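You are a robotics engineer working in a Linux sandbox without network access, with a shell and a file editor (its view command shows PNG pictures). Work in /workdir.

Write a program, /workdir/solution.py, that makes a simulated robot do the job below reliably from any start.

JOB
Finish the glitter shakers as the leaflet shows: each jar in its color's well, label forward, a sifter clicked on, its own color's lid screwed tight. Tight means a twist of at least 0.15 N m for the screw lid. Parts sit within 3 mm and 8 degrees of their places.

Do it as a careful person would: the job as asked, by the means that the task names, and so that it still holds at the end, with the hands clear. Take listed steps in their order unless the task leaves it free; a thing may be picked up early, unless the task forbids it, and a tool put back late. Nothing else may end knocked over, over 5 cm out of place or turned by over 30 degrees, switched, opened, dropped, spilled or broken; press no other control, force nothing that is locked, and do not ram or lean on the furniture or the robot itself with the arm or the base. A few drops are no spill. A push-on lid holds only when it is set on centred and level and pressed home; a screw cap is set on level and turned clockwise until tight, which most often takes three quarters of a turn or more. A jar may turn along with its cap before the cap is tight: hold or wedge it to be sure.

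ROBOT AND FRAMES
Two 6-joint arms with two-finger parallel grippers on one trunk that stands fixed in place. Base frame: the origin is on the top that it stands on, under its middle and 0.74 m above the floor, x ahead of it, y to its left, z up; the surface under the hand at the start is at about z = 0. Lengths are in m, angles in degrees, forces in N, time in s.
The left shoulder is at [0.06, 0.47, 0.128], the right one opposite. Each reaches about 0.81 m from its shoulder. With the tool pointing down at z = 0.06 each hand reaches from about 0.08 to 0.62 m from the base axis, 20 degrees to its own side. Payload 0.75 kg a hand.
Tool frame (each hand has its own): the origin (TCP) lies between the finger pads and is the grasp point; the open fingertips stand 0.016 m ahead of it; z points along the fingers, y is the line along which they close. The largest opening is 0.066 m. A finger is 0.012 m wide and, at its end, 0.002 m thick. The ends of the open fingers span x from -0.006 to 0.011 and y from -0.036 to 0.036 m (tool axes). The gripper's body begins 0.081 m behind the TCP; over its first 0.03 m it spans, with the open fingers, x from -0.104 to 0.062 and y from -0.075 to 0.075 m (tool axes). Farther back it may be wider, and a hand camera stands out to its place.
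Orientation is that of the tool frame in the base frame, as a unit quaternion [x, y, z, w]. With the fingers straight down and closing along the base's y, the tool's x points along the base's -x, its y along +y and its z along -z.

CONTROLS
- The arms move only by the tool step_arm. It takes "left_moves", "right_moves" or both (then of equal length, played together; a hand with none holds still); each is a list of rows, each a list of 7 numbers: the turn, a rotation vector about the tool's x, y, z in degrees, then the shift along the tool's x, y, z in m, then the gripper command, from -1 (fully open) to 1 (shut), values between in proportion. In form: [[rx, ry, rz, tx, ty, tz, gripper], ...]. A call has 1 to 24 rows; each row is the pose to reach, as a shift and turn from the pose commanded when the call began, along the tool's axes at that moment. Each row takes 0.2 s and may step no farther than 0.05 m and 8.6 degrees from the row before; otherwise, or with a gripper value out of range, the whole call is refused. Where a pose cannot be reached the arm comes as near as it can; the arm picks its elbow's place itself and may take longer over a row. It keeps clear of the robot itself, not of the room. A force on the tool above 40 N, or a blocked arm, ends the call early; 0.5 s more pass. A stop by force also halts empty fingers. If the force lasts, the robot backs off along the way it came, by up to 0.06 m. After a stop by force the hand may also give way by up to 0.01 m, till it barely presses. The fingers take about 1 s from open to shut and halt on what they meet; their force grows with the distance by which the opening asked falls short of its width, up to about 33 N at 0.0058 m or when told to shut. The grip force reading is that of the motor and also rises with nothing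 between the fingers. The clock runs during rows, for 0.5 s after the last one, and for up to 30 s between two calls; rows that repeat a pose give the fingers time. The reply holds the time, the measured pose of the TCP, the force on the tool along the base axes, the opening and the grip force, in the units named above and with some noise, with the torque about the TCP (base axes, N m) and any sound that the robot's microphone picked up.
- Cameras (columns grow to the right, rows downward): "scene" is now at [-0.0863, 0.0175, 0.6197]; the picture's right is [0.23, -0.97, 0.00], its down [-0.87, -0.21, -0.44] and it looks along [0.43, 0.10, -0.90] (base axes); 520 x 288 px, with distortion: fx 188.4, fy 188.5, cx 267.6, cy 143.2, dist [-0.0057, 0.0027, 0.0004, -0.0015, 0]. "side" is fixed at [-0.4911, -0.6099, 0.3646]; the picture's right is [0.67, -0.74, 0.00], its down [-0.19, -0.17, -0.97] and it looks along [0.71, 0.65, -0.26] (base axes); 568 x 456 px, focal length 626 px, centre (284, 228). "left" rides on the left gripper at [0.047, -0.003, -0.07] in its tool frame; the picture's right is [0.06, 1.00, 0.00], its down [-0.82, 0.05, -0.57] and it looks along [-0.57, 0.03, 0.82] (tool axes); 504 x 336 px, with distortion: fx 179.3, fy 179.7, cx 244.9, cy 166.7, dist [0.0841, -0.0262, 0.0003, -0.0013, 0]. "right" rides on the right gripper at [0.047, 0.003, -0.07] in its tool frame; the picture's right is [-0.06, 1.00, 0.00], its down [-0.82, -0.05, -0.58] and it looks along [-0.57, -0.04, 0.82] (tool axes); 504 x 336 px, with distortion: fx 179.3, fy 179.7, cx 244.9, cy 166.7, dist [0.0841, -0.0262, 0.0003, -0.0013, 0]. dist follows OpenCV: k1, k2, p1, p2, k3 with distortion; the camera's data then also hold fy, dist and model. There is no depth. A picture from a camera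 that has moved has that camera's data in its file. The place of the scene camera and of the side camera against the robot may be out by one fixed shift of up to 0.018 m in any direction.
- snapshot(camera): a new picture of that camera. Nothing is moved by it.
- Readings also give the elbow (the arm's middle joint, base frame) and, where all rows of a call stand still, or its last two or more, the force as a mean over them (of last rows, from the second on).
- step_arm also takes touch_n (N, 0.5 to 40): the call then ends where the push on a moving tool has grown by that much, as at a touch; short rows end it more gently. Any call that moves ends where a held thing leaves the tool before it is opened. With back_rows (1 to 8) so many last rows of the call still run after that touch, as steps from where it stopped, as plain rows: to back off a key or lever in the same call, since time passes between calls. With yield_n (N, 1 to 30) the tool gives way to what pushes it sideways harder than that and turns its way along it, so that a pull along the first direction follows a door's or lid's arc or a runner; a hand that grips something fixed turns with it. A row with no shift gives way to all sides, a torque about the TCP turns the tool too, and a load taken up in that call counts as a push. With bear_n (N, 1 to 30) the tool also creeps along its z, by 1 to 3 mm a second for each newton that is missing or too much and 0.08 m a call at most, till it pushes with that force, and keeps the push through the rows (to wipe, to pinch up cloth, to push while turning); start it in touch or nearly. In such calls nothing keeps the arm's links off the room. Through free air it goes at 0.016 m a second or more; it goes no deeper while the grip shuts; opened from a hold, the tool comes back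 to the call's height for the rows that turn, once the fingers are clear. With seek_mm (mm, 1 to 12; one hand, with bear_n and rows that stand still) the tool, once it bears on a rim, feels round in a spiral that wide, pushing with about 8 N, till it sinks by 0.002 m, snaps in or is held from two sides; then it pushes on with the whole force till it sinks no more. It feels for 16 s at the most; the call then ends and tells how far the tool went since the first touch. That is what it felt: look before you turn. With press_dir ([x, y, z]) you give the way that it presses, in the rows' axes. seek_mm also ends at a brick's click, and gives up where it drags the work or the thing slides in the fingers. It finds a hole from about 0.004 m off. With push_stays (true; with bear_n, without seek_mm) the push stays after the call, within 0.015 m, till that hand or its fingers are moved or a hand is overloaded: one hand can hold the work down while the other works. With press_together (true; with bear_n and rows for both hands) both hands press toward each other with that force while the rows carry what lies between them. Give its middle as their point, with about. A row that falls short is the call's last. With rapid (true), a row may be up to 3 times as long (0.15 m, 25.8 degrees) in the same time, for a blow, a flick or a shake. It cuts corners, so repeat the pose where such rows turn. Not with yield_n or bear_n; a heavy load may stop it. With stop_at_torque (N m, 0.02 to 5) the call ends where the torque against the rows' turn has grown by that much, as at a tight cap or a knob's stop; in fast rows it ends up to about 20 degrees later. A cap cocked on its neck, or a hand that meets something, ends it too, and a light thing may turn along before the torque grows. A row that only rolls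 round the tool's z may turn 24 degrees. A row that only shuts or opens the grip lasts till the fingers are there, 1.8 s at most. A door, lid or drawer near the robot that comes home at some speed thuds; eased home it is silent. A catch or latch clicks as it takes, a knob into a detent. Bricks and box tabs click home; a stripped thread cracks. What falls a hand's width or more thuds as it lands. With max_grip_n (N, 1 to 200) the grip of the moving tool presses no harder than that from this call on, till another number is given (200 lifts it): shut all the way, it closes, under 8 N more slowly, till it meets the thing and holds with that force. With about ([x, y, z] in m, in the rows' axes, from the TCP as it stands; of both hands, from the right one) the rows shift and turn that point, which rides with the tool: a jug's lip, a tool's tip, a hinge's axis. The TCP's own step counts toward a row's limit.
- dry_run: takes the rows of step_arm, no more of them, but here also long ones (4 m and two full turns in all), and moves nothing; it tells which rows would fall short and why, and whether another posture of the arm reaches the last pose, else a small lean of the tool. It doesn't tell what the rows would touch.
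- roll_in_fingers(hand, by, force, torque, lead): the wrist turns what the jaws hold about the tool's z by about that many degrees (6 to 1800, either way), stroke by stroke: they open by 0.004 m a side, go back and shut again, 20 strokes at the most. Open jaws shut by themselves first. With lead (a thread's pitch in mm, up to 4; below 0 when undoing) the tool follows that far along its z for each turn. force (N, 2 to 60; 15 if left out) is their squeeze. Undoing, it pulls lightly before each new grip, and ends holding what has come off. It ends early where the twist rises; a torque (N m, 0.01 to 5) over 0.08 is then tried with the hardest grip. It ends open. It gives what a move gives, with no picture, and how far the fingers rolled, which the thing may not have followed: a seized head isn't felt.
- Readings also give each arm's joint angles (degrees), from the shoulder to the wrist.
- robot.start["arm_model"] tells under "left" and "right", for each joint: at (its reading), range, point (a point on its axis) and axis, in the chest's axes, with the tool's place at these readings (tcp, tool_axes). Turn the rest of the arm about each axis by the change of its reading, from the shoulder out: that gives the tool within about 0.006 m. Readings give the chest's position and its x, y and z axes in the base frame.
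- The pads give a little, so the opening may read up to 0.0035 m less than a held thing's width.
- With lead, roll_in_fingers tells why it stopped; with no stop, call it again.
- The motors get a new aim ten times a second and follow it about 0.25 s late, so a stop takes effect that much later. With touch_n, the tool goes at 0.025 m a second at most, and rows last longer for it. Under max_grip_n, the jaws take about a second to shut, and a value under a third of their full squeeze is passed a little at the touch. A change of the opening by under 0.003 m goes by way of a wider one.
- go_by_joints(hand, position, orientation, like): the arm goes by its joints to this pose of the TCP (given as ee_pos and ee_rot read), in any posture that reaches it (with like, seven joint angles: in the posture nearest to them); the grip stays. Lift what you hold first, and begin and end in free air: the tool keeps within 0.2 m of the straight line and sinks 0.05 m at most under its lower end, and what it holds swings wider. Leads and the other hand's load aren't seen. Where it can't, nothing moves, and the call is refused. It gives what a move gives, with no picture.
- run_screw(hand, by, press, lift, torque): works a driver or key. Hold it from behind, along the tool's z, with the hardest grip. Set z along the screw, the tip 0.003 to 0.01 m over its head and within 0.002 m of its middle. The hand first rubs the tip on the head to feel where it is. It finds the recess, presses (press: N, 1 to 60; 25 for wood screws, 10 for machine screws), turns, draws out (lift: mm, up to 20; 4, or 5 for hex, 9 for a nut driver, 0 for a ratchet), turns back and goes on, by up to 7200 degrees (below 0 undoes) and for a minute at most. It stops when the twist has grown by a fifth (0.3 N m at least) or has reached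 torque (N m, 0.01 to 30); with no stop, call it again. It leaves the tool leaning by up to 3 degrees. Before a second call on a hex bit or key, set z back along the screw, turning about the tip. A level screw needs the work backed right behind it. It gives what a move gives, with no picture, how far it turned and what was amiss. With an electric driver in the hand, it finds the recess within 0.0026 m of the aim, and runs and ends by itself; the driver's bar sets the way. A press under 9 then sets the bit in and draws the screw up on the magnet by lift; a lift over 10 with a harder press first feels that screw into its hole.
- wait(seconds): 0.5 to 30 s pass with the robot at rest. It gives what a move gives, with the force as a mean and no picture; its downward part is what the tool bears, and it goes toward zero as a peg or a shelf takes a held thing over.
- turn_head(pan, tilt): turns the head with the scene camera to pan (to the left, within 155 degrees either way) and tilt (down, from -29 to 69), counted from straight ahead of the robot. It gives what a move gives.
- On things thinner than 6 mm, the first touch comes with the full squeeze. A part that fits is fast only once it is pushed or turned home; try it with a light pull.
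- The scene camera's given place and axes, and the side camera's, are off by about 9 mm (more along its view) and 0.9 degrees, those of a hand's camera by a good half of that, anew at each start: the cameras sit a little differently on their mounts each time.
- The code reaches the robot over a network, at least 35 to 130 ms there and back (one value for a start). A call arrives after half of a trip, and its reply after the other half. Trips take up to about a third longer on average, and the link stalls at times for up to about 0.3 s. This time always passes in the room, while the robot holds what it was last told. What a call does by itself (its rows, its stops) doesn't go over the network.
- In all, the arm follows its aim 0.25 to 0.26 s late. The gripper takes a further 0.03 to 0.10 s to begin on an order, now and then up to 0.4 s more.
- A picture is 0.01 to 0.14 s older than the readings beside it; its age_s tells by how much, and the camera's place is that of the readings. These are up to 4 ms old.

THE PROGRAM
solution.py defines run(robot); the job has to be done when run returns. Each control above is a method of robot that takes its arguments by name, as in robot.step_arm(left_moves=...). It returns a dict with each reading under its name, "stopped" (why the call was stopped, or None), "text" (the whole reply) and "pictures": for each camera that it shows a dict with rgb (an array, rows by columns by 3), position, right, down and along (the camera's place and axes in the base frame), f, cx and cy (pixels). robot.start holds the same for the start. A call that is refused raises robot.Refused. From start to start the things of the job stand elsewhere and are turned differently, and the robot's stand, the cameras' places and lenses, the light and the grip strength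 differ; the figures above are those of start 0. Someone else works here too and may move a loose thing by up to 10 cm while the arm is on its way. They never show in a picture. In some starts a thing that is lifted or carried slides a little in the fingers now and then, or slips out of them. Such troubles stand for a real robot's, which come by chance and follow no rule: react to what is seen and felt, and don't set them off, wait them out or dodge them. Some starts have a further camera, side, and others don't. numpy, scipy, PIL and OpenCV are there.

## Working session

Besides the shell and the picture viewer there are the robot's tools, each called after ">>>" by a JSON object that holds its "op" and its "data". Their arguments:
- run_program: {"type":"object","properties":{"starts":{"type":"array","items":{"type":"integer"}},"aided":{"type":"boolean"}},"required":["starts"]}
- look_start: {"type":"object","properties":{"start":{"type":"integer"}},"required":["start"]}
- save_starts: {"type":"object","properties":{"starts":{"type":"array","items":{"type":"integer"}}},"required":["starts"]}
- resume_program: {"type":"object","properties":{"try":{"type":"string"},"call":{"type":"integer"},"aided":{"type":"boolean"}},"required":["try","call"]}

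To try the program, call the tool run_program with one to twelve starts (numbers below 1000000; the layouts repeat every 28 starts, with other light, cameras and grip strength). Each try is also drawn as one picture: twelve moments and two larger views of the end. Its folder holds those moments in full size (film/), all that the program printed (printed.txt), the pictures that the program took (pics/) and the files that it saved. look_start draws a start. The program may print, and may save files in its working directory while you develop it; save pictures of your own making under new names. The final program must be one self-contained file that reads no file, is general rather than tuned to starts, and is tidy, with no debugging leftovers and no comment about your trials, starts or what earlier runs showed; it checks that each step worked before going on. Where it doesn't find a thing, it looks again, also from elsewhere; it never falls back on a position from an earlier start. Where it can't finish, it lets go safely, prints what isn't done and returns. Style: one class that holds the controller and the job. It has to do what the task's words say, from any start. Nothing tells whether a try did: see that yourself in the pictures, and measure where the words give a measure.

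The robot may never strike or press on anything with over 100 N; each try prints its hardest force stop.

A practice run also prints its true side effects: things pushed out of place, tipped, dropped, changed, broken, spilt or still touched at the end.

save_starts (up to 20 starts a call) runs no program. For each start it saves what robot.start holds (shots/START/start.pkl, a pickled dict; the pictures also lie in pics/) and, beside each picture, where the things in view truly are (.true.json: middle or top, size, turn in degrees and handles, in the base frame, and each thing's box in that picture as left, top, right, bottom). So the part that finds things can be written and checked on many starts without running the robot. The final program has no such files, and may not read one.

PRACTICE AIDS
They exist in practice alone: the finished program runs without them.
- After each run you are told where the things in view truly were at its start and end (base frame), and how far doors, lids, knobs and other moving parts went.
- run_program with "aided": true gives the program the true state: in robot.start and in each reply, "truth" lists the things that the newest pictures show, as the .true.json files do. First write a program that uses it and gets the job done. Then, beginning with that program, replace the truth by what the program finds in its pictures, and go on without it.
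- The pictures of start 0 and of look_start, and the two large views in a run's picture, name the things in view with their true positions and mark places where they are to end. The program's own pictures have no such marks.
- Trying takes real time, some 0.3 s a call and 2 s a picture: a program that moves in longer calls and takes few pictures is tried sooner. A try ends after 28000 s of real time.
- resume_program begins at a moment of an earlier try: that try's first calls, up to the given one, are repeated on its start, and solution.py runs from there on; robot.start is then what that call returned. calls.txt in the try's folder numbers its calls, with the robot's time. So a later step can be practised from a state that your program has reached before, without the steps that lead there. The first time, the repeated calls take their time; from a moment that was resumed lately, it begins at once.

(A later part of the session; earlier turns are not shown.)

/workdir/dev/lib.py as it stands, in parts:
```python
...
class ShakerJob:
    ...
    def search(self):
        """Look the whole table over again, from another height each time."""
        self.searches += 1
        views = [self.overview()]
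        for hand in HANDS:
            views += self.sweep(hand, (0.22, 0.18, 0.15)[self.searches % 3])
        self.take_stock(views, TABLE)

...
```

>>> {"op": "run_program", "data": {"starts": [112,118,119,120,122,123,124,125,127,129,133,135], "aided": true}}

```text
start 112: the program ran to its end; ended at 1658 s after 1209 calls; force stops 0; side effects: none; picture: runs/013_start112/film.png
truly, at the start (base frame, m): shaker caddy middle [0.32, 0.064, 0.019], turned -54.0 degrees; glitter jar middle [0.341, 0.408, 0.048], turned 18.0 degrees; glitter jar middle [0.148, 0.268, 0.044], turned 48.0 degrees; glitter jar middle [0.254, 0.306, 0.048], turned -142.0 degrees; glitter jar middle [0.086, 0.04, 0.044], turned 7.0 degrees; sifter middle [0.034, -0.114, 0.005], turned -1.0 degrees; screw lid middle [0.034, -0.264, 0.011], turned -11.0 degrees; sifter middle [0.276, -0.371, 0.005], turned 79.0 degrees; screw lid middle [0.386, -0.196, 0.015], turned 123.0 degrees; sifter middle [0.215, -0.192, 0.009], turned -112.0 degrees; screw lid middle [0.147, -0.03, 0.011], turned 155.0 degrees; sifter middle [0.285, -0.264, 0.009], turned -62.0 degrees; screw lid middle [0.349, -0.277, 0.015], turned 90.0 degrees; shaker leaflet middle [0.57, 0.05, 0.133], turned -90.0 degrees; lid tray middle [0.315, -0.235, 0.005], turned -90.0 degrees; teal t-shirt middle [0.393, -0.471, 0.032], its own corners (two of the hem, then the upper outer ends) [[0.314, -0.475, 0.001], [0.386, -0.467, 0.001], [0.442, -0.569, 0.001], [0.338, -0.394, 0.001]], the middle of its top edge [0.477, -0.493, 0.005], 20% lying open
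truly, at the end (base frame, m): shaker caddy middle [0.32, 0.064, 0.019], turned -54.0 degrees; glitter jar middle [0.257, 0.152, 0.054], turned -58.0 degrees; glitter jar middle [0.299, 0.093, 0.054], turned -56.0 degrees; glitter jar middle [0.341, 0.036, 0.054], turned -57.0 degrees; glitter jar middle [0.383, -0.023, 0.054], turned -58.0 degrees; sifter middle [0.257, 0.152, 0.094], turned 16.0 degrees; screw lid middle [0.257, 0.152, 0.091], turned 143.0 degrees; sifter middle [0.341, 0.036, 0.094], turned 36.0 degrees; screw lid middle [0.299, 0.093, 0.091], turned -16.0 degrees; sifter middle [0.383, -0.023, 0.094], turned -26.0 degrees; screw lid middle [0.341, 0.036, 0.091], turned -18.0 degrees; sifter middle [0.299, 0.093, 0.094], turned 11.0 degrees; screw lid middle [0.383, -0.023, 0.091], turned 13.0 degrees; purple sock middle [0.233, -0.79, 0.004], its own corners (two of the hem, then the upper outer ends) [[0.332, -0.683, 0.005], [0.178, -0.752, 0.005], [0.168, -0.927, 0.006], [0.225, -0.927, 0.007]], the middle of its top edge [0.251, -0.767, 0.001], 100% lying open; purple sock middle [0.013, -0.79, 0.004], its own corners (two of the hem, then the upper outer ends) [[0.112, -0.683, 0.005], [-0.042, -0.752, 0.005], [-0.052, -0.927, 0.006], [0.005, -0.927, 0.007]], the middle of its top edge [0.031, -0.767, 0.001], 100% lying open; teal t-shirt middle [0.393, -0.471, 0.032], its own corners (two of the hem, then the upper outer ends) [[0.314, -0.475, 0.001], [0.386, -0.467, 0.001], [0.442, -0.569, 0.001], [0.338, -0.394, 0.001]], the middle of its top edge [0.477, -0.493, 0.005], 20% lying open
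12 home; #283 the jar keeps standing on the rim of its seat; #450 the purple jar didn't go into its well

start 118: the program ran to its end; ended at 1248 s after 896 calls; force stops 0; side effects: none; picture: runs/013_start118/film.png
truly, at the start (base frame, m): shaker caddy middle [0.318, -0.038, 0.019], turned -86.0 degrees; glitter jar middle [0.118, -0.06, 0.044], turned -30.0 degrees; glitter jar middle [0.223, 0.245, 0.044], turned 26.0 degrees; glitter jar middle [0.408, 0.284, 0.048], turned 96.0 degrees; glitter jar middle [0.134, 0.172, 0.044], turned -172.0 degrees; sifter middle [0.211, -0.035, 0.005], turned -18.0 degrees; screw lid middle [0.21, -0.159, 0.011], turned 162.0 degrees; sifter middle [0.25, -0.295, 0.009], turned -62.0 degrees; screw lid middle [0.336, -0.368, 0.015], turned -19.0 degrees; sifter middle [0.419, -0.347, 0.009], turned -147.0 degrees; screw lid middle [0.558, -0.385, 0.011], turned -170.0 degrees; sifter middle [0.256, -0.46, 0.005], turned -103.0 degrees; screw lid middle [0.466, -0.166, 0.011], turned 99.0 degrees; jar tray middle [0.385, 0.252, 0.005], turned -86.0 degrees; lid tray middle [0.356, -0.337, 0.005], turned -88.0 degrees; shaker leaflet middle [0.62, -0.05, 0.133], turned -90.0 degrees
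truly, at the end (base frame, m): shaker caddy middle [0.318, -0.037, 0.019], turned -86.0 degrees; glitter jar middle [0.31, 0.071, 0.054], turned -89.0 degrees; glitter jar middle [0.315, -0.002, 0.054], turned -89.0 degrees; glitter jar middle [0.321, -0.073, 0.054], turned -89.0 degrees; glitter jar middle [0.326, -0.146, 0.054], turned -89.0 degrees; sifter middle [0.315, -0.002, 0.094], turned 17.0 degrees; screw lid middle [0.31, 0.071, 0.091], turned 6.0 degrees; sifter middle [0.321, -0.073, 0.094], turned -50.0 degrees; screw lid middle [0.315, -0.002, 0.091], turned -157.0 degrees; sifter middle [0.326, -0.146, 0.094], turned -120.0 degrees; screw lid middle [0.321, -0.073, 0.091], turned 47.0 degrees; sifter middle [0.31, 0.071, 0.094], turned 73.0 degrees; screw lid middle [0.326, -0.146, 0.091], turned -63.0 degrees; purple sock middle [0.283, -0.89, 0.004], its own corners (two of the hem, then the upper outer ends) [[0.382, -0.783, 0.005], [0.228, -0.852, 0.005], [0.218, -1.027, 0.006], [0.275, -1.027, 0.007]], the middle of its top edge [0.301, -0.867, 0.001], 100% lying open; purple sock middle [0.063, -0.89, 0.004], its own corners (two of the hem, then the upper outer ends) [[0.162, -0.783, 0.005], [0.008, -0.852, 0.005], [-0.002, -1.027, 0.006], [0.055, -1.027, 0.007]], the middle of its top edge [0.081, -0.867, 0.001], 100% lying open; teal t-shirt middle [0.443, -0.571, 0.032], its own corners (two of the hem, then the upper outer ends) [[0.364, -0.575, 0.001], [0.436, -0.567, 0.001], [0.492, -0.669, 0.001], [0.388, -0.494, 0.001]], the middle of its top edge [0.527, -0.593, 0.005], 20% lying open
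12 home;

start 119: the program ran to its end; ended at 1738 s after 1390 calls; force stops 0; side effects: none; picture: runs/013_start119/film.png
truly, at the start (base frame, m): shaker caddy middle [0.232, 0.064, 0.019], turned -86.0 degrees; glitter jar middle [0.343, 0.415, 0.048], turned -92.0 degrees; glitter jar middle [0.269, 0.352, 0.048], turned 87.0 degrees; glitter jar middle [0.324, 0.178, 0.044], turned 94.0 degrees; glitter jar middle [0.141, 0.358, 0.044], turned -81.0 degrees; sifter middle [0.099, -0.331, 0.005], turned 65.0 degrees; screw lid middle [0.018, -0.21, 0.011], turned -59.0 degrees; sifter middle [0.2, -0.356, 0.005], turned -39.0 degrees; screw lid middle [0.473, -0.274, 0.011], turned 55.0 degrees; sifter middle [0.148, -0.228, 0.009], turned 101.0 degrees; screw lid middle [0.092, -0.087, 0.011], turned 119.0 degrees; sifter middle [0.356, -0.004, 0.005], turned 96.0 degrees; screw lid middle [0.303, -0.31, 0.015], turned -45.0 degrees; teal t-shirt middle [0.343, -0.471, 0.032], its own corners (two of the hem, then the upper outer ends) [[0.264, -0.475, 0.001], [0.336, -0.467, 0.001], [0.392, -0.569, 0.001], [0.288, -0.394, 0.001]], the middle of its top edge [0.427, -0.493, 0.005], 20% lying open; shaker leaflet middle [0.526, 0.091, 0.133], turned -91.0 degrees; lid tray middle [0.265, -0.235, 0.005], turned -90.0 degrees
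truly, at the end (base frame, m): shaker caddy middle [0.233, 0.063, 0.019], turned -86.0 degrees; glitter jar middle [0.225, 0.171, 0.054], turned -89.0 degrees; glitter jar middle [0.23, 0.098, 0.054], turned -85.0 degrees; glitter jar middle [0.235, 0.028, 0.054], turned -87.0 degrees; glitter jar middle [0.24, -0.045, 0.054], turned -89.0 degrees; sifter middle [0.225, 0.171, 0.094], turned 102.0 degrees; screw lid middle [0.225, 0.171, 0.091], turned 79.0 degrees; sifter middle [0.23, 0.098, 0.094], turned 164.0 degrees; screw lid middle [0.23, 0.098, 0.091], turned -104.0 degrees; sifter middle [0.24, -0.045, 0.094], turned 143.0 degrees; screw lid middle [0.235, 0.028, 0.091], turned -68.0 degrees; sifter middle [0.235, 0.028, 0.094], turned 87.0 degrees; screw lid middle [0.24, -0.045, 0.091], turned 99.0 degrees; purple sock middle [0.183, -0.79, 0.004], its own corners (two of the hem, then the upper outer ends) [[0.282, -0.683, 0.005], [0.128, -0.752, 0.005], [0.118, -0.927, 0.006], [0.175, -0.927, 0.007]], the middle of its top edge [0.201, -0.767, 0.001], 100% lying open; purple sock middle [-0.037, -0.79, 0.004], its own corners (two of the hem, then the upper outer ends) [[0.062, -0.683, 0.005], [-0.092, -0.752, 0.005], [-0.102, -0.927, 0.006], [-0.045, -0.927, 0.007]], the middle of its top edge [-0.019, -0.767, 0.001], 100% lying open; teal t-shirt middle [0.343, -0.471, 0.032], its own corners (two of the hem, then the upper outer ends) [[0.264, -0.475, 0.001], [0.336, -0.467, 0.001], [0.392, -0.569, 0.001], [0.288, -0.394, 0.001]], the middle of its top edge [0.427, -0.493, 0.005], 20% lying open
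12 home; #513 the fingers met something on their way down to the sifter; #542 the fingers met something on their way down to the sifter; #588 the fingers met something on their way down to the sifter; #634 the fingers met something on their way down to the sifter; #673 the fingers met something on their way down to the sifter; #728 the fingers met something on their way down to the sifter; #775 the fingers

start 120: the program ran to its end; ended at 1596 s after 1179 calls; force stops 0; side effects: none; picture: runs/013_start120/film.png
truly, at the start (base frame, m): shaker caddy middle [0.33, 0.05, 0.019], turned -90.0 degrees; glitter jar middle [0.336, 0.5, 0.044], turned 82.0 degrees; glitter jar middle [0.474, 0.162, 0.044], turned 155.0 degrees; glitter jar middle [0.374, 0.307, 0.048], turned -37.0 degrees; glitter jar middle [0.194, 0.278, 0.044], turned 34.0 degrees; sifter middle [0.473, -0.055, 0.005], turned 171.0 degrees; screw lid middle [0.088, -0.275, 0.011], turned 51.0 degrees; sifter middle [0.168, -0.027, 0.005], turned -97.0 degrees; screw lid middle [0.286, -0.305, 0.015], turned 15.0 degrees; sifter middle [0.638, -0.209, 0.005], turned 74.0 degrees; screw lid middle [0.392, -0.214, 0.015], turned 13.0 degrees; sifter middle [0.414, -0.097, 0.005], turned -101.0 degrees; screw lid middle [0.256, -0.201, 0.015], turned 7.0 degrees; lid tray middle [0.365, -0.235, 0.005], turned -90.0 degrees; shaker leaflet middle [0.627, 0.061, 0.133], turned -90.0 degrees; teal t-shirt middle [0.443, -0.471, 0.032], its own corners (two of the hem, then the upper outer ends) [[0.364, -0.475, 0.001], [0.436, -0.467, 0.001], [0.492, -0.569, 0.001], [0.388, -0.394, 0.001]], the middle of its top edge [0.527, -0.493, 0.005], 20% lying open
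truly, at the end (base frame, m): shaker caddy middle [0.329, 0.049, 0.019], turned -91.0 degrees; glitter jar middle [0.331, 0.157, 0.054], turned -94.0 degrees; glitter jar middle [0.33, 0.085, 0.054], turned -94.0 degrees; glitter jar middle [0.329, 0.013, 0.054], turned -92.0 degrees; glitter jar middle [0.328, -0.059, 0.054], turned -94.0 degrees; sifter middle [0.331, 0.157, 0.094], turned -139.0 degrees; screw lid middle [0.331, 0.157, 0.091], turned -120.0 degrees; sifter middle [0.328, -0.059, 0.094], turned -113.0 degrees; screw lid middle [0.33, 0.085, 0.091], turned -168.0 degrees; sifter middle [0.33, 0.085, 0.094], turned -66.0 degrees; screw lid middle [0.329, 0.013, 0.091], turned -49.0 degrees; sifter middle [0.329, 0.013, 0.094], turned 92.0 degrees; screw lid middle [0.328, -0.059, 0.091], turned -131.0 degrees; purple sock middle [0.063, -0.79, 0.004], its own corners (two of the hem, then the upper outer ends) [[0.162, -0.683, 0.005], [0.008, -0.752, 0.005], [-0.002, -0.927, 0.006], [0.055, -0.927, 0.007]], the middle of its top edge [0.081, -0.767, 0.001], 100% lying open; purple sock middle [0.283, -0.79, 0.004], its own corners (two of the hem, then the upper outer ends) [[0.382, -0.683, 0.005], [0.228, -0.752, 0.005], [0.218, -0.927, 0.006], [0.275, -0.927, 0.007]], the middle of its top edge [0.301, -0.767, 0.001], 100% lying open; teal t-shirt middle [0.443, -0.471, 0.032], its own corners (two of the hem, then the upper outer ends) [[0.364, -0.475, 0.001], [0.436, -0.467, 0.001], [0.492, -0.569, 0.001], [0.388, -0.394, 0.001]], the middle of its top edge [0.527, -0.493, 0.005], 20% lying open
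12 home; #620 the fingers met something on their way down to the sifter

start 122: the program ran to its end; ended at 1387 s after 1048 calls; force stops 0; side effects: none; picture: runs/013_start122/film.png
truly, at the start (base frame, m): shaker caddy middle [0.233, 0.102, 0.019], turned -5.0 degrees; glitter jar middle [0.299, 0.251, 0.048], turned -155.0 degrees; glitter jar middle [0.314, 0.517, 0.044], turned -20.0 degrees; glitter jar middle [0.175, 0.324, 0.044], turned 164.0 degrees; glitter jar middle [0.446, 0.369, 0.044], turned -62.0 degrees; sifter middle [0.251, -0.295, 0.009], turned -40.0 degrees; screw lid middle [0.381, -0.081, 0.011], turned 134.0 degrees; sifter middle [0.576, -0.274, 0.005], turned 23.0 degrees; screw lid middle [0.268, -0.058, 0.011], turned 61.0 degrees; sifter middle [0.181, -0.04, 0.005], turned 122.0 degrees; screw lid middle [0.138, -0.13, 0.011], turned 25.0 degrees; sifter middle [0.515, -0.219, 0.005], turned -94.0 degrees; screw lid middle [0.409, -0.302, 0.015], turned -163.0 degrees; lid tray middle [0.315, -0.235, 0.005], turned -90.0 degrees; jar tray middle [0.32, 0.313, 0.005], turned -86.0 degrees; shaker leaflet middle [0.57, 0.05, 0.133], turned -90.0 degrees
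truly, at the end (base frame, m): shaker caddy middle [0.233, 0.1, 0.019], turned -5.0 degrees; glitter jar middle [0.126, 0.109, 0.054], turned -9.0 degrees; glitter jar middle [0.198, 0.102, 0.054], turned -4.0 degrees; glitter jar middle [0.269, 0.097, 0.054], turned -7.0 degrees; glitter jar middle [0.34, 0.091, 0.054], turned -7.0 degrees; sifter middle [0.34, 0.091, 0.094], turned -14.0 degrees; screw lid middle [0.126, 0.109, 0.091], turned 20.0 degrees; sifter middle [0.126, 0.109, 0.094], turned 30.0 degrees; screw lid middle [0.198, 0.102, 0.091], turned -120.0 degrees; sifter middle [0.198, 0.102, 0.094], turned 136.0 degrees; screw lid middle [0.269, 0.097, 0.091], turned -117.0 degrees; sifter middle [0.269, 0.097, 0.094], turned 89.0 degrees; screw lid middle [0.34, 0.091, 0.091], turned -3.0 degrees; purple sock middle [0.233, -0.79, 0.004], its own corners (two of the hem, then the upper outer ends) [[0.332, -0.683, 0.005], [0.178, -0.752, 0.005], [0.168, -0.927, 0.006], [0.225, -0.927, 0.007]], the middle of its top edge [0.251, -0.767, 0.001], 100% lying open; purple sock middle [0.013, -0.79, 0.004], its own corners (two of the hem, then the upper outer ends) [[0.112, -0.683, 0.005], [-0.042, -0.752, 0.005], [-0.052, -0.927, 0.006], [0.005, -0.927, 0.007]], the middle of its top edge [0.031, -0.767, 0.001], 100% lying open; teal t-shirt middle [0.393, -0.471, 0.032], its own corners (two of the hem, then the upper outer ends) [[0.314, -0.475, 0.001], [0.386, -0.467, 0.001], [0.442, -0.569, 0.001], [0.338, -0.394, 0.001]], the middle of its top edge [0.477, -0.493, 0.005], 20% lying open
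12 home;

start 123: the program ran to its end; ended at 1285 s after 954 calls; force stops 0; side effects: none; picture: runs/013_start123/film.png
truly, at the start (base frame, m): shaker caddy middle [0.33, 0.05, 0.019], turned -90.0 degrees; glitter jar middle [0.416, 0.099, 0.044], turned 126.0 degrees; glitter jar middle [0.463, 0.171, 0.044], turned -156.0 degrees; glitter jar middle [0.139, 0.037, 0.044], turned -74.0 degrees; glitter jar middle [0.372, 0.303, 0.048], turned -57.0 degrees; sifter middle [0.217, 0.01, 0.005], turned 171.0 degrees; screw lid middle [0.47, -0.01, 0.011], turned -177.0 degrees; sifter middle [0.271, -0.263, 0.009], turned -104.0 degrees; screw lid middle [0.614, -0.219, 0.011], turned -80.0 degrees; sifter middle [0.481, 0.108, 0.005], turned -98.0 degrees; screw lid middle [0.116, -0.294, 0.011], turned 55.0 degrees; sifter middle [0.438, -0.111, 0.005], turned 109.0 degrees; screw lid middle [0.064, -0.118, 0.011], turned 10.0 degrees; jar tray middle [0.377, 0.336, 0.005], turned -83.0 degrees; lid tray middle [0.365, -0.235, 0.005], turned -90.0 degrees; shaker leaflet middle [0.62, 0.05, 0.133], turned -90.0 degrees
truly, at the end (base frame, m): shaker caddy middle [0.33, 0.05, 0.019], turned -90.0 degrees; glitter jar middle [0.331, 0.158, 0.054], turned -93.0 degrees; glitter jar middle [0.33, 0.086, 0.054], turned -94.0 degrees; glitter jar middle [0.33, 0.014, 0.054], turned -91.0 degrees; glitter jar middle [0.329, -0.057, 0.054], turned -93.0 degrees; sifter middle [0.33, 0.086, 0.094], turned 178.0 degrees; screw lid middle [0.331, 0.158, 0.091], turned 54.0 degrees; sifter middle [0.329, -0.057, 0.094], turned -92.0 degrees; screw lid middle [0.33, 0.086, 0.091], turned -93.0 degrees; sifter middle [0.331, 0.158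, 0.094], turned -79.0 degrees; screw lid middle [0.33, 0.014, 0.091], turned 84.0 degrees; sifter middle [0.33, 0.014, 0.094], turned -51.0 degrees; screw lid middle [0.329, -0.057, 0.091], turned 161.0 degrees; purple sock middle [0.063, -0.79, 0.004], its own corners (two of the hem, then the upper outer ends) [[0.162, -0.683, 0.005], [0.008, -0.752, 0.005], [-0.002, -0.927, 0.006], [0.055, -0.927, 0.007]], the middle of its top edge [0.081, -0.767, 0.001], 100% lying open; purple sock middle [0.283, -0.79, 0.004], its own corners (two of the hem, then the upper outer ends) [[0.382, -0.683, 0.005], [0.228, -0.752, 0.005], [0.218, -0.927, 0.006], [0.275, -0.927, 0.007]], the middle of its top edge [0.301, -0.767, 0.001], 100% lying open
12 home; #824 something is in the way of the lid

start 124: the program ran to its end; ended at 1601 s after 1054 calls; force stops 0; side effects: none; picture: runs/013_start124/film.png
truly, at the start (base frame, m): shaker caddy middle [0.346, 0.1, 0.019], turned 104.0 degrees; glitter jar middle [0.255, 0.353, 0.048], turned -41.0 degrees; glitter jar middle [0.104, 0.094, 0.044], turned -124.0 degrees; glitter jar middle [0.291, 0.45, 0.048], turned -164.0 degrees; glitter jar middle [0.509, 0.372, 0.044], turned 30.0 degrees; sifter middle [0.091, -0.28, 0.005], turned 106.0 degrees; screw lid middle [0.22, -0.22, 0.015], turned 178.0 degrees; sifter middle [0.354, -0.172, 0.009], turned -152.0 degrees; screw lid middle [0.196, -0.124, 0.015], turned -47.0 degrees; sifter middle [0.112, -0.006, 0.005], turned -100.0 degrees; screw lid middle [0.081, -0.21, 0.011], turned 152.0 degrees; sifter middle [0.194, -0.013, 0.005], turned 39.0 degrees; screw lid middle [0.561, -0.189, 0.011], turned -53.0 degrees; lid tray middle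 [0.315, -0.185, 0.005], turned -90.0 degrees; shaker leaflet middle [0.57, 0.1, 0.133], turned -90.0 degrees; jar tray middle [0.31, 0.385, 0.005], turned -90.0 degrees
truly, at the end (base frame, m): shaker caddy middle [0.347, 0.1, 0.019], turned 104.0 degrees; glitter jar middle [0.374, -0.004, 0.054], turned 104.0 degrees; glitter jar middle [0.355, 0.065, 0.054], turned 101.0 degrees; glitter jar middle [0.338, 0.134, 0.054], turned 102.0 degrees; glitter jar middle [0.321, 0.206, 0.054], turned 103.0 degrees; sifter middle [0.355, 0.065, 0.094], turned 124.0 degrees; screw lid middle [0.22, -0.22, 0.015], turned 178.0 degrees; sifter middle [0.374, -0.004, 0.094], turned 14.0 degrees; screw lid middle [0.355, 0.065, 0.091], turned 54.0 degrees; sifter middle [0.321, 0.206, 0.094], turned -88.0 degrees; screw lid middle [0.338, 0.134, 0.091], turned -15.0 degrees; sifter middle [0.338, 0.134, 0.094], turned 68.0 degrees; screw lid middle [0.321, 0.206, 0.091], turned -69.0 degrees; purple sock middle [0.233, -0.74, 0.004], its own corners (two of the hem, then the upper outer ends) [[0.332, -0.632, 0.005], [0.179, -0.702, 0.005], [0.168, -0.877, 0.006], [0.225, -0.877, 0.007]], the middle of its top edge [0.251, -0.717, 0.001], 100% lying open; purple sock middle [0.013, -0.74, 0.004], its own corners (two of the hem, then the upper outer ends) [[0.112, -0.633, 0.005], [-0.041, -0.702, 0.005], [-0.052, -0.877, 0.006], [0.005, -0.877, 0.007]], the middle of its top edge [0.031, -0.717, 0.001], 100% lying open
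11 home; #972 no hand can get at the lid; #993 no hand can get at the lid; #1012 no hand can get at the lid; #1032 no hand can get at the lid

start 125: the program ran to its end; ended at 595 s after 467 calls; force stops 3, the hardest at 60 N; side effects: none; picture: runs/013_start125/film.png
truly, at the start (base frame, m): shaker caddy middle [0.193, 0.127, 0.019], turned -3.0 degrees; glitter jar middle [0.408, 0.362, 0.044], turned -1.0 degrees; glitter jar middle [0.147, 0.231, 0.044], turned 25.0 degrees; glitter jar middle [0.164, -0.027, 0.044], turned 141.0 degrees; glitter jar middle [0.302, 0.343, 0.048], turned -157.0 degrees; sifter middle [0.583, -0.218, 0.005], turned 83.0 degrees; screw lid middle [0.177, -0.386, 0.011], turned -124.0 degrees; sifter middle [0.307, -0.189, 0.009], turned -3.0 degrees; screw lid middle [0.314, 0.018, 0.011], turned -176.0 degrees; sifter middle [0.241, 0.021, 0.005], turned -88.0 degrees; screw lid middle [-0.017, -0.226, 0.011], turned -59.0 degrees; sifter middle [0.035, -0.32, 0.005], turned 21.0 degrees; screw lid middle [0.159, -0.184, 0.015], turned -160.0 degrees; shaker leaflet middle [0.52, 0.05, 0.133], turned -90.0 degrees; lid tray middle [0.265, -0.235, 0.005], turned -90.0 degrees; teal t-shirt middle [0.343, -0.471, 0.032], its own corners (two of the hem, then the upper outer ends) [[0.264, -0.475, 0.001], [0.336, -0.467, 0.001], [0.392, -0.569, 0.001], [0.288, -0.394, 0.001]], the middle of its top edge [0.427, -0.493, 0.005], 20% lying open
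truly, at the end (base frame, m): shaker caddy middle [0.193, 0.127, 0.019], turned -3.0 degrees; glitter jar middle [0.085, 0.131, 0.054], turned -3.0 degrees; glitter jar middle [0.158, 0.127, 0.054], turned -3.0 degrees; glitter jar middle [0.229, 0.124, 0.054], turned -3.0 degrees; glitter jar middle [0.3, 0.12, 0.054], turned -3.0 degrees; sifter middle [0.583, -0.218, 0.005], turned 83.0 degrees; screw lid middle [0.177, -0.386, 0.011], turned -124.0 degrees; sifter middle [0.229, 0.124, 0.094], turned 12.0 degrees; screw lid middle [0.314, 0.018, 0.011], turned -176.0 degrees; sifter middle [0.158, 0.127, 0.094], turned -92.0 degrees; screw lid middle [-0.017, -0.226, 0.011], turned -59.0 degrees; sifter middle [0.035, -0.32, 0.005], turned 21.0 degrees; screw lid middle [0.159, -0.183, 0.015], turned -159.0 degrees; teal t-shirt middle [0.343, -0.471, 0.032], its own corners (two of the hem, then the upper outer ends) [[0.264, -0.475, 0.001], [0.336, -0.467, 0.001], [0.392, -0.569, 0.001], [0.288, -0.394, 0.001]], the middle of its top edge [0.427, -0.493, 0.005], 20% lying open; lid tray middle [0.265, -0.234, 0.005], turned -90.0 degrees; jar tray middle [0.245, 0.391, 0.005], turned -100.0 degrees
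Traceback (most recent call last):
  File "solution.py", line 1860, in work
    self.recover(last)
    ~~~~~~~~~~~~^^^^^^
  File "solution.py", line 1952, in recover
    if len(s.notes) > MOST_TROUBLES: raise SystemError('too many troubles')
                                     ^^^^^^^^^^^^^^^^^^^^^^^^^^^^^^^^^^^^^^
SystemError: too many troubles
6 home; #405 the right arm was stopped: stopped in row 24 (right hand): the force on the tool passed its limit at 60 N (the readings are from after the stop); the commanded pose is now the measured one; #411 the right arm was stopped: stopped in row 6 (right hand): the arm was blocked (hand on something outside); the commanded pose is now the measured one; #417 the right arm was stopped: stopped in row 6

start 127: the program ran to its end; ended at 1403 s after 1059 calls; force stops 0; side effects: none; picture: runs/013_start127/film.png
truly, at the start (base frame, m): shaker caddy middle [0.336, 0.004, 0.019], turned -92.0 degrees; glitter jar middle [0.214, 0.457, 0.044], turned 4.0 degrees; glitter jar middle [0.442, 0.053, 0.044], turned -141.0 degrees; glitter jar middle [0.119, 0.09, 0.044], turned 117.0 degrees; glitter jar middle [0.313, 0.307, 0.048], turned -37.0 degrees; sifter middle [0.21, -0.13, 0.005], turned 141.0 degrees; screw lid middle [0.161, 0.014, 0.011], turned 10.0 degrees; sifter middle [0.387, -0.245, 0.009], turned 82.0 degrees; screw lid middle [0.274, -0.223, 0.015], turned 98.0 degrees; sifter middle [0.44, -0.056, 0.005], turned 56.0 degrees; screw lid middle [0.172, -0.263, 0.011], turned 149.0 degrees; sifter middle [0.439, -0.135, 0.005], turned 115.0 degrees; screw lid middle [0.226, -0.412, 0.011], turned 113.0 degrees; shaker leaflet middle [0.62, 0.0, 0.133], turned -90.0 degrees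; jar tray middle [0.36, 0.285, 0.005], turned -90.0 degrees; lid tray middle [0.365, -0.285, 0.005], turned -90.0 degrees
truly, at the end (base frame, m): shaker caddy middle [0.336, 0.004, 0.019], turned -92.0 degrees; glitter jar middle [0.339, 0.112, 0.054], turned -94.0 degrees; glitter jar middle [0.337, 0.039, 0.054], turned -92.0 degrees; glitter jar middle [0.335, -0.032, 0.054], turned -96.0 degrees; glitter jar middle [0.332, -0.105, 0.054], turned -95.0 degrees; sifter middle [0.332, -0.105, 0.094], turned 128.0 degrees; screw lid middle [0.339, 0.112, 0.091], turned -149.0 degrees; screw lid middle [0.337, 0.039, 0.091], turned -50.0 degrees; sifter middle [0.339, 0.112, 0.094], turned 135.0 degrees; screw lid middle [0.335, -0.032, 0.091], turned -37.0 degrees; sifter middle [0.337, 0.039, 0.094], turned -155.0 degrees; screw lid middle [0.332, -0.105, 0.091], turned -49.0 degrees; purple sock middle [0.063, -0.84, 0.004], its own corners (two of the hem, then the upper outer ends) [[0.162, -0.733, 0.005], [0.008, -0.802, 0.005], [-0.002, -0.977, 0.006], [0.055, -0.977, 0.007]], the middle of its top edge [0.081, -0.817, 0.001], 100% lying open; purple sock middle [0.283, -0.84, 0.004], its own corners (two of the hem, then the upper outer ends) [[0.382, -0.733, 0.005], [0.228, -0.802, 0.005], [0.218, -0.977, 0.006], [0.275, -0.977, 0.007]], the middle of its top edge [0.301, -0.817, 0.001], 100% lying open; teal t-shirt middle [0.443, -0.521, 0.032], its own corners (two of the hem, then the upper outer ends) [[0.364, -0.525, 0.001], [0.436, -0.517, 0.001], [0.492, -0.619, 0.001], [0.388, -0.444, 0.001]], the middle of its top edge [0.527, -0.543, 0.005], 20% lying open
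12 home;

start 129: the program ran to its end; ended at 1420 s after 1089 calls; force stops 0; side effects: none; picture: runs/013_start129/film.png
truly, at the start (base frame, m): shaker caddy middle [0.306, -0.047, 0.019], turned -92.0 degrees; glitter jar middle [0.299, 0.202, 0.048], turned -73.0 degrees; glitter jar middle [0.222, 0.153, 0.044], turned 2.0 degrees; glitter jar middle [0.207, 0.059, 0.044], turned -127.0 degrees; glitter jar middle [0.397, 0.081, 0.044], turned 103.0 degrees; sifter middle [0.078, -0.221, 0.005], turned -136.0 degrees; screw lid middle [0.414, -0.039, 0.011], turned 146.0 degrees; sifter middle [0.183, -0.458, 0.005], turned 179.0 degrees; screw lid middle [0.39, -0.4, 0.015], turned -73.0 degrees; sifter middle [0.15, -0.113, 0.005], turned 29.0 degrees; screw lid middle [0.315, -0.312, 0.015], turned 172.0 degrees; sifter middle [0.399, -0.332, 0.009], turned 167.0 degrees; screw lid middle [0.471, -0.125, 0.011], turned 110.0 degrees; jar tray middle [0.36, 0.235, 0.005], turned -90.0 degrees; shaker leaflet middle [0.623, -0.059, 0.133], turned -90.0 degrees; lid tray middle [0.365, -0.335, 0.005], turned -90.0 degrees
truly, at the end (base frame, m): shaker caddy middle [0.306, -0.047, 0.019], turned -92.0 degrees; glitter jar middle [0.309, 0.061, 0.054], turned -95.0 degrees; glitter jar middle [0.307, -0.011, 0.054], turned -94.0 degrees; glitter jar middle [0.305, -0.082, 0.054], turned -94.0 degrees; glitter jar middle [0.303, -0.155, 0.054], turned -95.0 degrees; screw lid middle [0.309, 0.061, 0.091], turned 11.0 degrees; sifter middle [0.309, 0.061, 0.094], turned -82.0 degrees; screw lid middle [0.307, -0.011, 0.091], turned 89.0 degrees; sifter middle [0.307, -0.011, 0.094], turned 13.0 degrees; screw lid middle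 [0.305, -0.083, 0.091], turned 9.0 degrees; sifter middle [0.303, -0.155, 0.094], turned -169.0 degrees; screw lid middle [0.303, -0.155, 0.091], turned -60.0 degrees; purple sock middle [0.063, -0.89, 0.004], its own corners (two of the hem, then the upper outer ends) [[0.162, -0.783, 0.005], [0.009, -0.852, 0.005], [-0.002, -1.027, 0.006], [0.055, -1.027, 0.007]], the middle of its top edge [0.081, -0.867, 0.001], 100% lying open; purple sock middle [0.283, -0.89, 0.004], its own corners (two of the hem, then the upper outer ends) [[0.382, -0.782, 0.005], [0.229, -0.852, 0.005], [0.218, -1.027, 0.006], [0.275, -1.027, 0.007]], the middle of its top edge [0.301, -0.867, 0.001], 100% lying open; teal t-shirt middle [0.443, -0.57, 0.032], its own corners (two of the hem, then the upper outer ends) [[0.364, -0.575, 0.001], [0.436, -0.566, 0.001], [0.493, -0.669, 0.001], [0.388, -0.494, 0.001]], the middle of its top edge [0.527, -0.593, 0.005], 20% lying open
12 home;

start 133: the program ran to its end; ended at 1964 s after 1410 calls; force stops 0; side effects: none; picture: runs/013_start133/film.png
truly, at the start (base frame, m): shaker caddy middle [0.2, 0.109, 0.019], turned 177.0 degrees; glitter jar middle [0.199, 0.248, 0.044], turned 119.0 degrees; glitter jar middle [0.397, 0.364, 0.044], turned 157.0 degrees; glitter jar middle [0.186, 0.567, 0.044], turned 47.0 degrees; glitter jar middle [0.25, 0.438, 0.048], turned 41.0 degrees; sifter middle [0.19, -0.222, 0.009], turned -1.0 degrees; screw lid middle [0.098, -0.17, 0.011], turned -35.0 degrees; sifter middle [0.288, -0.032, 0.005], turned 98.0 degrees; screw lid middle [0.001, -0.232, 0.011], turned 76.0 degrees; sifter middle [0.461, -0.245, 0.005], turned -52.0 degrees; screw lid middle [0.249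, -0.234, 0.015], turned 80.0 degrees; sifter middle [0.357, -0.026, 0.005], turned -103.0 degrees; screw lid middle [0.16, -0.035, 0.011], turned 116.0 degrees; jar tray middle [0.26, 0.385, 0.005], turned -90.0 degrees; shaker leaflet middle [0.52, 0.1, 0.133], turned -90.0 degrees; lid tray middle [0.265, -0.185, 0.005], turned -90.0 degrees
truly, at the end (base frame, m): shaker caddy middle [0.2, 0.109, 0.019], turned 177.0 degrees; glitter jar middle [0.308, 0.102, 0.054], turned 175.0 degrees; glitter jar middle [0.237, 0.105, 0.054], turned 177.0 degrees; glitter jar middle [0.186, 0.567, 0.044], turned 47.0 degrees; glitter jar middle [0.092, 0.114, 0.054], turned 174.0 degrees; sifter middle [0.237, 0.105, 0.094], turned 15.0 degrees; screw lid middle [0.308, 0.102, 0.091], turned -138.0 degrees; sifter middle [0.308, 0.102, 0.094], turned 97.0 degrees; screw lid middle [0.001, -0.232, 0.011], turned 76.0 degrees; sifter middle [0.092, 0.114, 0.094], turned -62.0 degrees; screw lid middle [0.249, -0.234, 0.015], turned 80.0 degrees; sifter middle [0.357, -0.026, 0.005], turned -103.0 degrees; screw lid middle [0.092, 0.114, 0.091], turned -79.0 degrees; purple sock middle [0.183, -0.74, 0.004], its own corners (two of the hem, then the upper outer ends) [[0.282, -0.632, 0.005], [0.129, -0.702, 0.005], [0.118, -0.877, 0.006], [0.175, -0.877, 0.007]], the middle of its top edge [0.201, -0.717, 0.001], 100% lying open; purple sock middle [-0.037, -0.74, 0.004], its own corners (two of the hem, then the upper outer ends) [[0.062, -0.633, 0.005], [-0.091, -0.702, 0.005], [-0.102, -0.877, 0.006], [-0.045, -0.877, 0.007]], the middle of its top edge [-0.019, -0.717, 0.001], 100% lying open; teal t-shirt middle [0.343, -0.421, 0.032], its own corners (two of the hem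, then the upper outer ends) [[0.264, -0.425, 0.001], [0.336, -0.417, 0.001], [0.393, -0.519, 0.001], [0.288, -0.344, 0.001]], the middle of its top edge [0.427, -0.443, 0.005], 20% lying open
8 home; #545 the fingers met something on their way down to the sifter; #998 the lid keeps standing on the rim of its seat

start 135: the program ran to its end; ended at 1777 s after 1460 calls; force stops 0; side effects: none; picture: runs/013_start135/film.png
truly, at the start (base frame, m): shaker caddy middle [0.194, 0.105, 0.019], turned 2.0 degrees; glitter jar middle [0.168, 0.379, 0.044], turned -51.0 degrees; glitter jar middle [0.278, 0.325, 0.048], turned 107.0 degrees; glitter jar middle [0.352, 0.37, 0.048], turned 13.0 degrees; glitter jar middle [0.223, 0.504, 0.044], turned -63.0 degrees; sifter middle [0.247, 0.0, 0.005], turned -84.0 degrees; screw lid middle [0.383, -0.022, 0.011], turned 135.0 degrees; sifter middle [0.361, -0.217, 0.009], turned -21.0 degrees; screw lid middle [0.433, -0.247, 0.015], turned -88.0 degrees; sifter middle [0.547, -0.255, 0.005], turned 119.0 degrees; screw lid middle [0.027, -0.178, 0.011], turned -3.0 degrees; sifter middle [0.128, -0.13, 0.005], turned -36.0 degrees; screw lid middle [0.259, -0.098, 0.011], turned 11.0 degrees; teal t-shirt middle [0.393, -0.471, 0.032], its own corners (two of the hem, then the upper outer ends) [[0.314, -0.475, 0.001], [0.386, -0.467, 0.001], [0.442, -0.569, 0.001], [0.338, -0.394, 0.001]], the middle of its top edge [0.477, -0.493, 0.005], 20% lying open; jar tray middle [0.31, 0.335, 0.005], turned -90.0 degrees; shaker leaflet middle [0.549, 0.093, 0.133], turned -90.0 degrees
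truly, at the end (base frame, m): shaker caddy middle [0.194, 0.104, 0.019], turned 2.0 degrees; glitter jar middle [0.086, 0.1, 0.054], turned 0.0 degrees; glitter jar middle [0.158, 0.103, 0.054], turned -2.0 degrees; glitter jar middle [0.23, 0.105, 0.054], turned -2.0 degrees; glitter jar middle [0.302, 0.108, 0.054], turned -1.0 degrees; sifter middle [0.23, 0.105, 0.094], turned -79.0 degrees; screw lid middle [0.086, 0.1, 0.091], turned -59.0 degrees; sifter middle [0.158, 0.103, 0.094], turned -27.0 degrees; screw lid middle [0.158, 0.103, 0.091], turned 131.0 degrees; sifter middle [0.086, 0.1, 0.094], turned 131.0 degrees; screw lid middle [0.23, 0.105, 0.091], turned 140.0 degrees; screw lid middle [0.302, 0.108, 0.091], turned -166.0 degrees; purple sock middle [0.233, -0.79, 0.004], its own corners (two of the hem, then the upper outer ends) [[0.332, -0.683, 0.005], [0.178, -0.752, 0.005], [0.168, -0.927, 0.006], [0.225, -0.927, 0.007]], the middle of its top edge [0.251, -0.767, 0.001], 100% lying open; purple sock middle [0.013, -0.79, 0.004], its own corners (two of the hem, then the upper outer ends) [[0.112, -0.683, 0.005], [-0.042, -0.752, 0.005], [-0.052, -0.927, 0.006], [0.005, -0.927, 0.007]], the middle of its top edge [0.031, -0.767, 0.001], 100% lying open; teal t-shirt middle [0.393, -0.471, 0.032], its own corners (two of the hem, then the upper outer ends) [[0.314, -0.475, 0.001], [0.386, -0.467, 0.001], [0.442, -0.569, 0.001], [0.338, -0.394, 0.001]], the middle of its top edge [0.477, -0.493, 0.005], 20% lying open
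12 home; #1096 the lid keeps standing on the rim of its seat; #1346 the lid keeps standing on the rim of its seat
```

```bash
cd /workdir; grep -v "roll\|lower\|shut" runs/013_start125/out.txt | sed -n '1p;55,90p' | cut -c1-260
```

```text
#90 130s survey [True, True] cad(192,124) tra(263,-239) tra(244,388) lea(518,47) jargr(163,-30) jarpi(408,359) jarpu(302,340) sif(305,-193) lidpu(157,-187) lidwh(313,15) sif(240,18) sif(583,-222) lidpi(174,-389) sif(32,-323) jarwh(146,229) heaps 7
   #417 stopped: stopped in row 6 (right hand): the arm was blocked (hand on something outside); the commanded pose is now the measured one
Trying again, as the right arm was stopped: stopped in row 6 (right hand): the arm was blocked (hand on something outside); the commanded pose is now the measured one.
#417 532s TROUBLE the right arm was stopped: stopped in row 6 (right hand): the arm was blocked (hand on something outside); the commanded pose is now the measured one
   #423 stopped: stopped in row 9 (right hand): the force on the tool passed its limit at 40 N (the readings are from after the stop); the commanded pose is now the measured one
Trying again, as the right arm was stopped: stopped in row 9 (right hand): the force on the tool passed its limit at 40 N (the readings are from after the stop); the commanded pose is now the measured one.
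#423 539s TROUBLE the right arm was stopped: stopped in row 9 (right hand): the force on the tool passed its limit at 40 N (the readings are from after the stop); the commanded pose is now the measured one
#441 563s   locate tra True 0.99 [ 0.42  0.35 -0.01] z 0.0
#441 563s   locate tra True 0.98 [0.87 3.08 0.04] z 0.0
#441 563s   stock 4 lidpu(157,-187) lidwh(313,15) sif(582,-219) lidpi(174,-389) sif(32,-323)
#441 563s TAKE sif right for 0 gap 54 h 2.5 pitch 12 [ 582.25 -219.33    0.07]
   #443 stopped: stopped in row 8 (right hand): the force on the tool passed its limit at 40 N (the readings are from after the stop); the commanded pose is now the measured one
Trying again, as the right arm was stopped: stopped in row 8 (right hand): the force on the tool passed its limit at 40 N (the readings are from after the stop); the commanded pose is now the measured one.
#443 569s TROUBLE the right arm was stopped: stopped in row 8 (right hand): the force on the tool passed its limit at 40 N (the readings are from after the stop); the commanded pose is now the measured one
   #449 stopped: stopped in row 7 (right hand): the arm was blocked (hand on something outside); the commanded pose is now the measured one
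Trying again, as the right arm was stopped: stopped in row 7 (right hand): the arm was blocked (hand on something outside); the commanded pose is now the measured one.
#449 576s TROUBLE the right arm was stopped: stopped in row 7 (right hand): the arm was blocked (hand on something outside); the commanded pose is now the measured one
   #455 stopped: stopped in row 5 (right hand): the arm was blocked (hand on something outside); the commanded pose is now the measured one
Trying again, as the right arm was stopped: stopped in row 5 (right hand): the arm was blocked (hand on something outside); the commanded pose is now the measured one.
#455 582s TROUBLE the right arm was stopped: stopped in row 5 (right hand): the arm was blocked (hand on something outside); the commanded pose is now the measured one
   #461 stopped: stopped in row 5 (right hand): the arm was blocked (hand on something outside); the commanded pose is now the measured one
Trying again, as the right arm was stopped: stopped in row 5 (right hand): the arm was blocked (hand on something outside); the commanded pose is now the measured one.
#461 588s TROUBLE the right arm was stopped: stopped in row 5 (right hand): the arm was blocked (hand on something outside); the commanded pose is now the measured one
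   #467 stopped: stopped in row 6 (right hand): the arm was blocked (hand on something outside); the commanded pose is now the measured one
Trying again, as the right arm was stopped: stopped in row 6 (right hand): the arm was blocked (hand on something outside); the commanded pose is now the measured one.
#467 595s TROUBLE the right arm was stopped: stopped in row 6 (right hand): the arm was blocked (hand on something outside); the commanded pose is now the measured one
Traceback (most recent call last):
  File "solution.py", line 1964, in run
    try: main(J)
         ~~~~^^^
  File "solution.py", line 1959, in main
    J.work(); J.finish()
    ~~~~~~^^
  File "solution.py", line 1860, in work
    self.recover(last)
    ~~~~~~~~~~~~^^^^^^
  File "solution.py", line 1952, in recover
```

```bash
cd /workdir && python3 - <<'EOF'
import re,glob,numpy as np
rows={}
for f in sorted(glob.glob('runs/013_*/out.txt')):
    first=False;n=0;s=''
    for l in open(f):
        if 'DELIVER' in l: first=True
        m=re.search(r'TRUE (\w+) (\w+) off \[(.*?)\] gap (-?\d+) tilt (\d+) (yaw -?\d+)?',l)
        if m:
            o=list(map(float,m[3].split()))
            if first: rows.setdefault(m[1],[]).append(o+[int(m[4]),int(m[6][4:]) if m[6] else 0]); s+=' '+m[1][0]
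            else: s+='+'
            first=False
    print(f[9:17],s)
for k,v in rows.items():
    v=np.array(v); print(k,len(v),v.mean(0).round(2),v.std(0).round(2),np.sort(np.hypot(v[:,0],v[:,1]))[-6:].round(1))
EOF
```

```text
start112  j j j++++++ j++ j++ j s s s s l+ l l+++ l
start118  j j j j s s s s l l l l
start119  j j j j++ s s s+ s l l+++ l l+++++
start120  j j j++ j++ s s++ s s l l++++++ l l
start122  j j j j s s s s+ l+++++ l+ l l
start123  j j j j s s s s l+ l l l
start124  j j j j s s s++ s l l l
start125  j j j++ j s s
start127  j++ j j j s s s s l l l l+++
start129  j j j j s s+ s s l+ l+++ l+ l++
start133  j j j++ s s s+++++ l+ l++++++ l+
start135  j j j j s s++++ s s+ l+++++ l+ l++++++ l l++++++ l
jar 49 [ 0.41  0.03  4.67 -0.27] [1.13 1.48 1.45 1.05] [2.7 3.  3.  3.2 3.3 3.4]
sifter 45 [-0.04  0.63  5.44  0.  ] [1.06 1.21 0.93 0.  ] [2.2 2.8 2.8 2.8 3.6 3.6]
lid 44 [-0.04  0.34  4.2   0.  ] [0.98 1.14 0.94 0.  ] [2.2 2.2 2.2 2.2 2.2 2.2]
```

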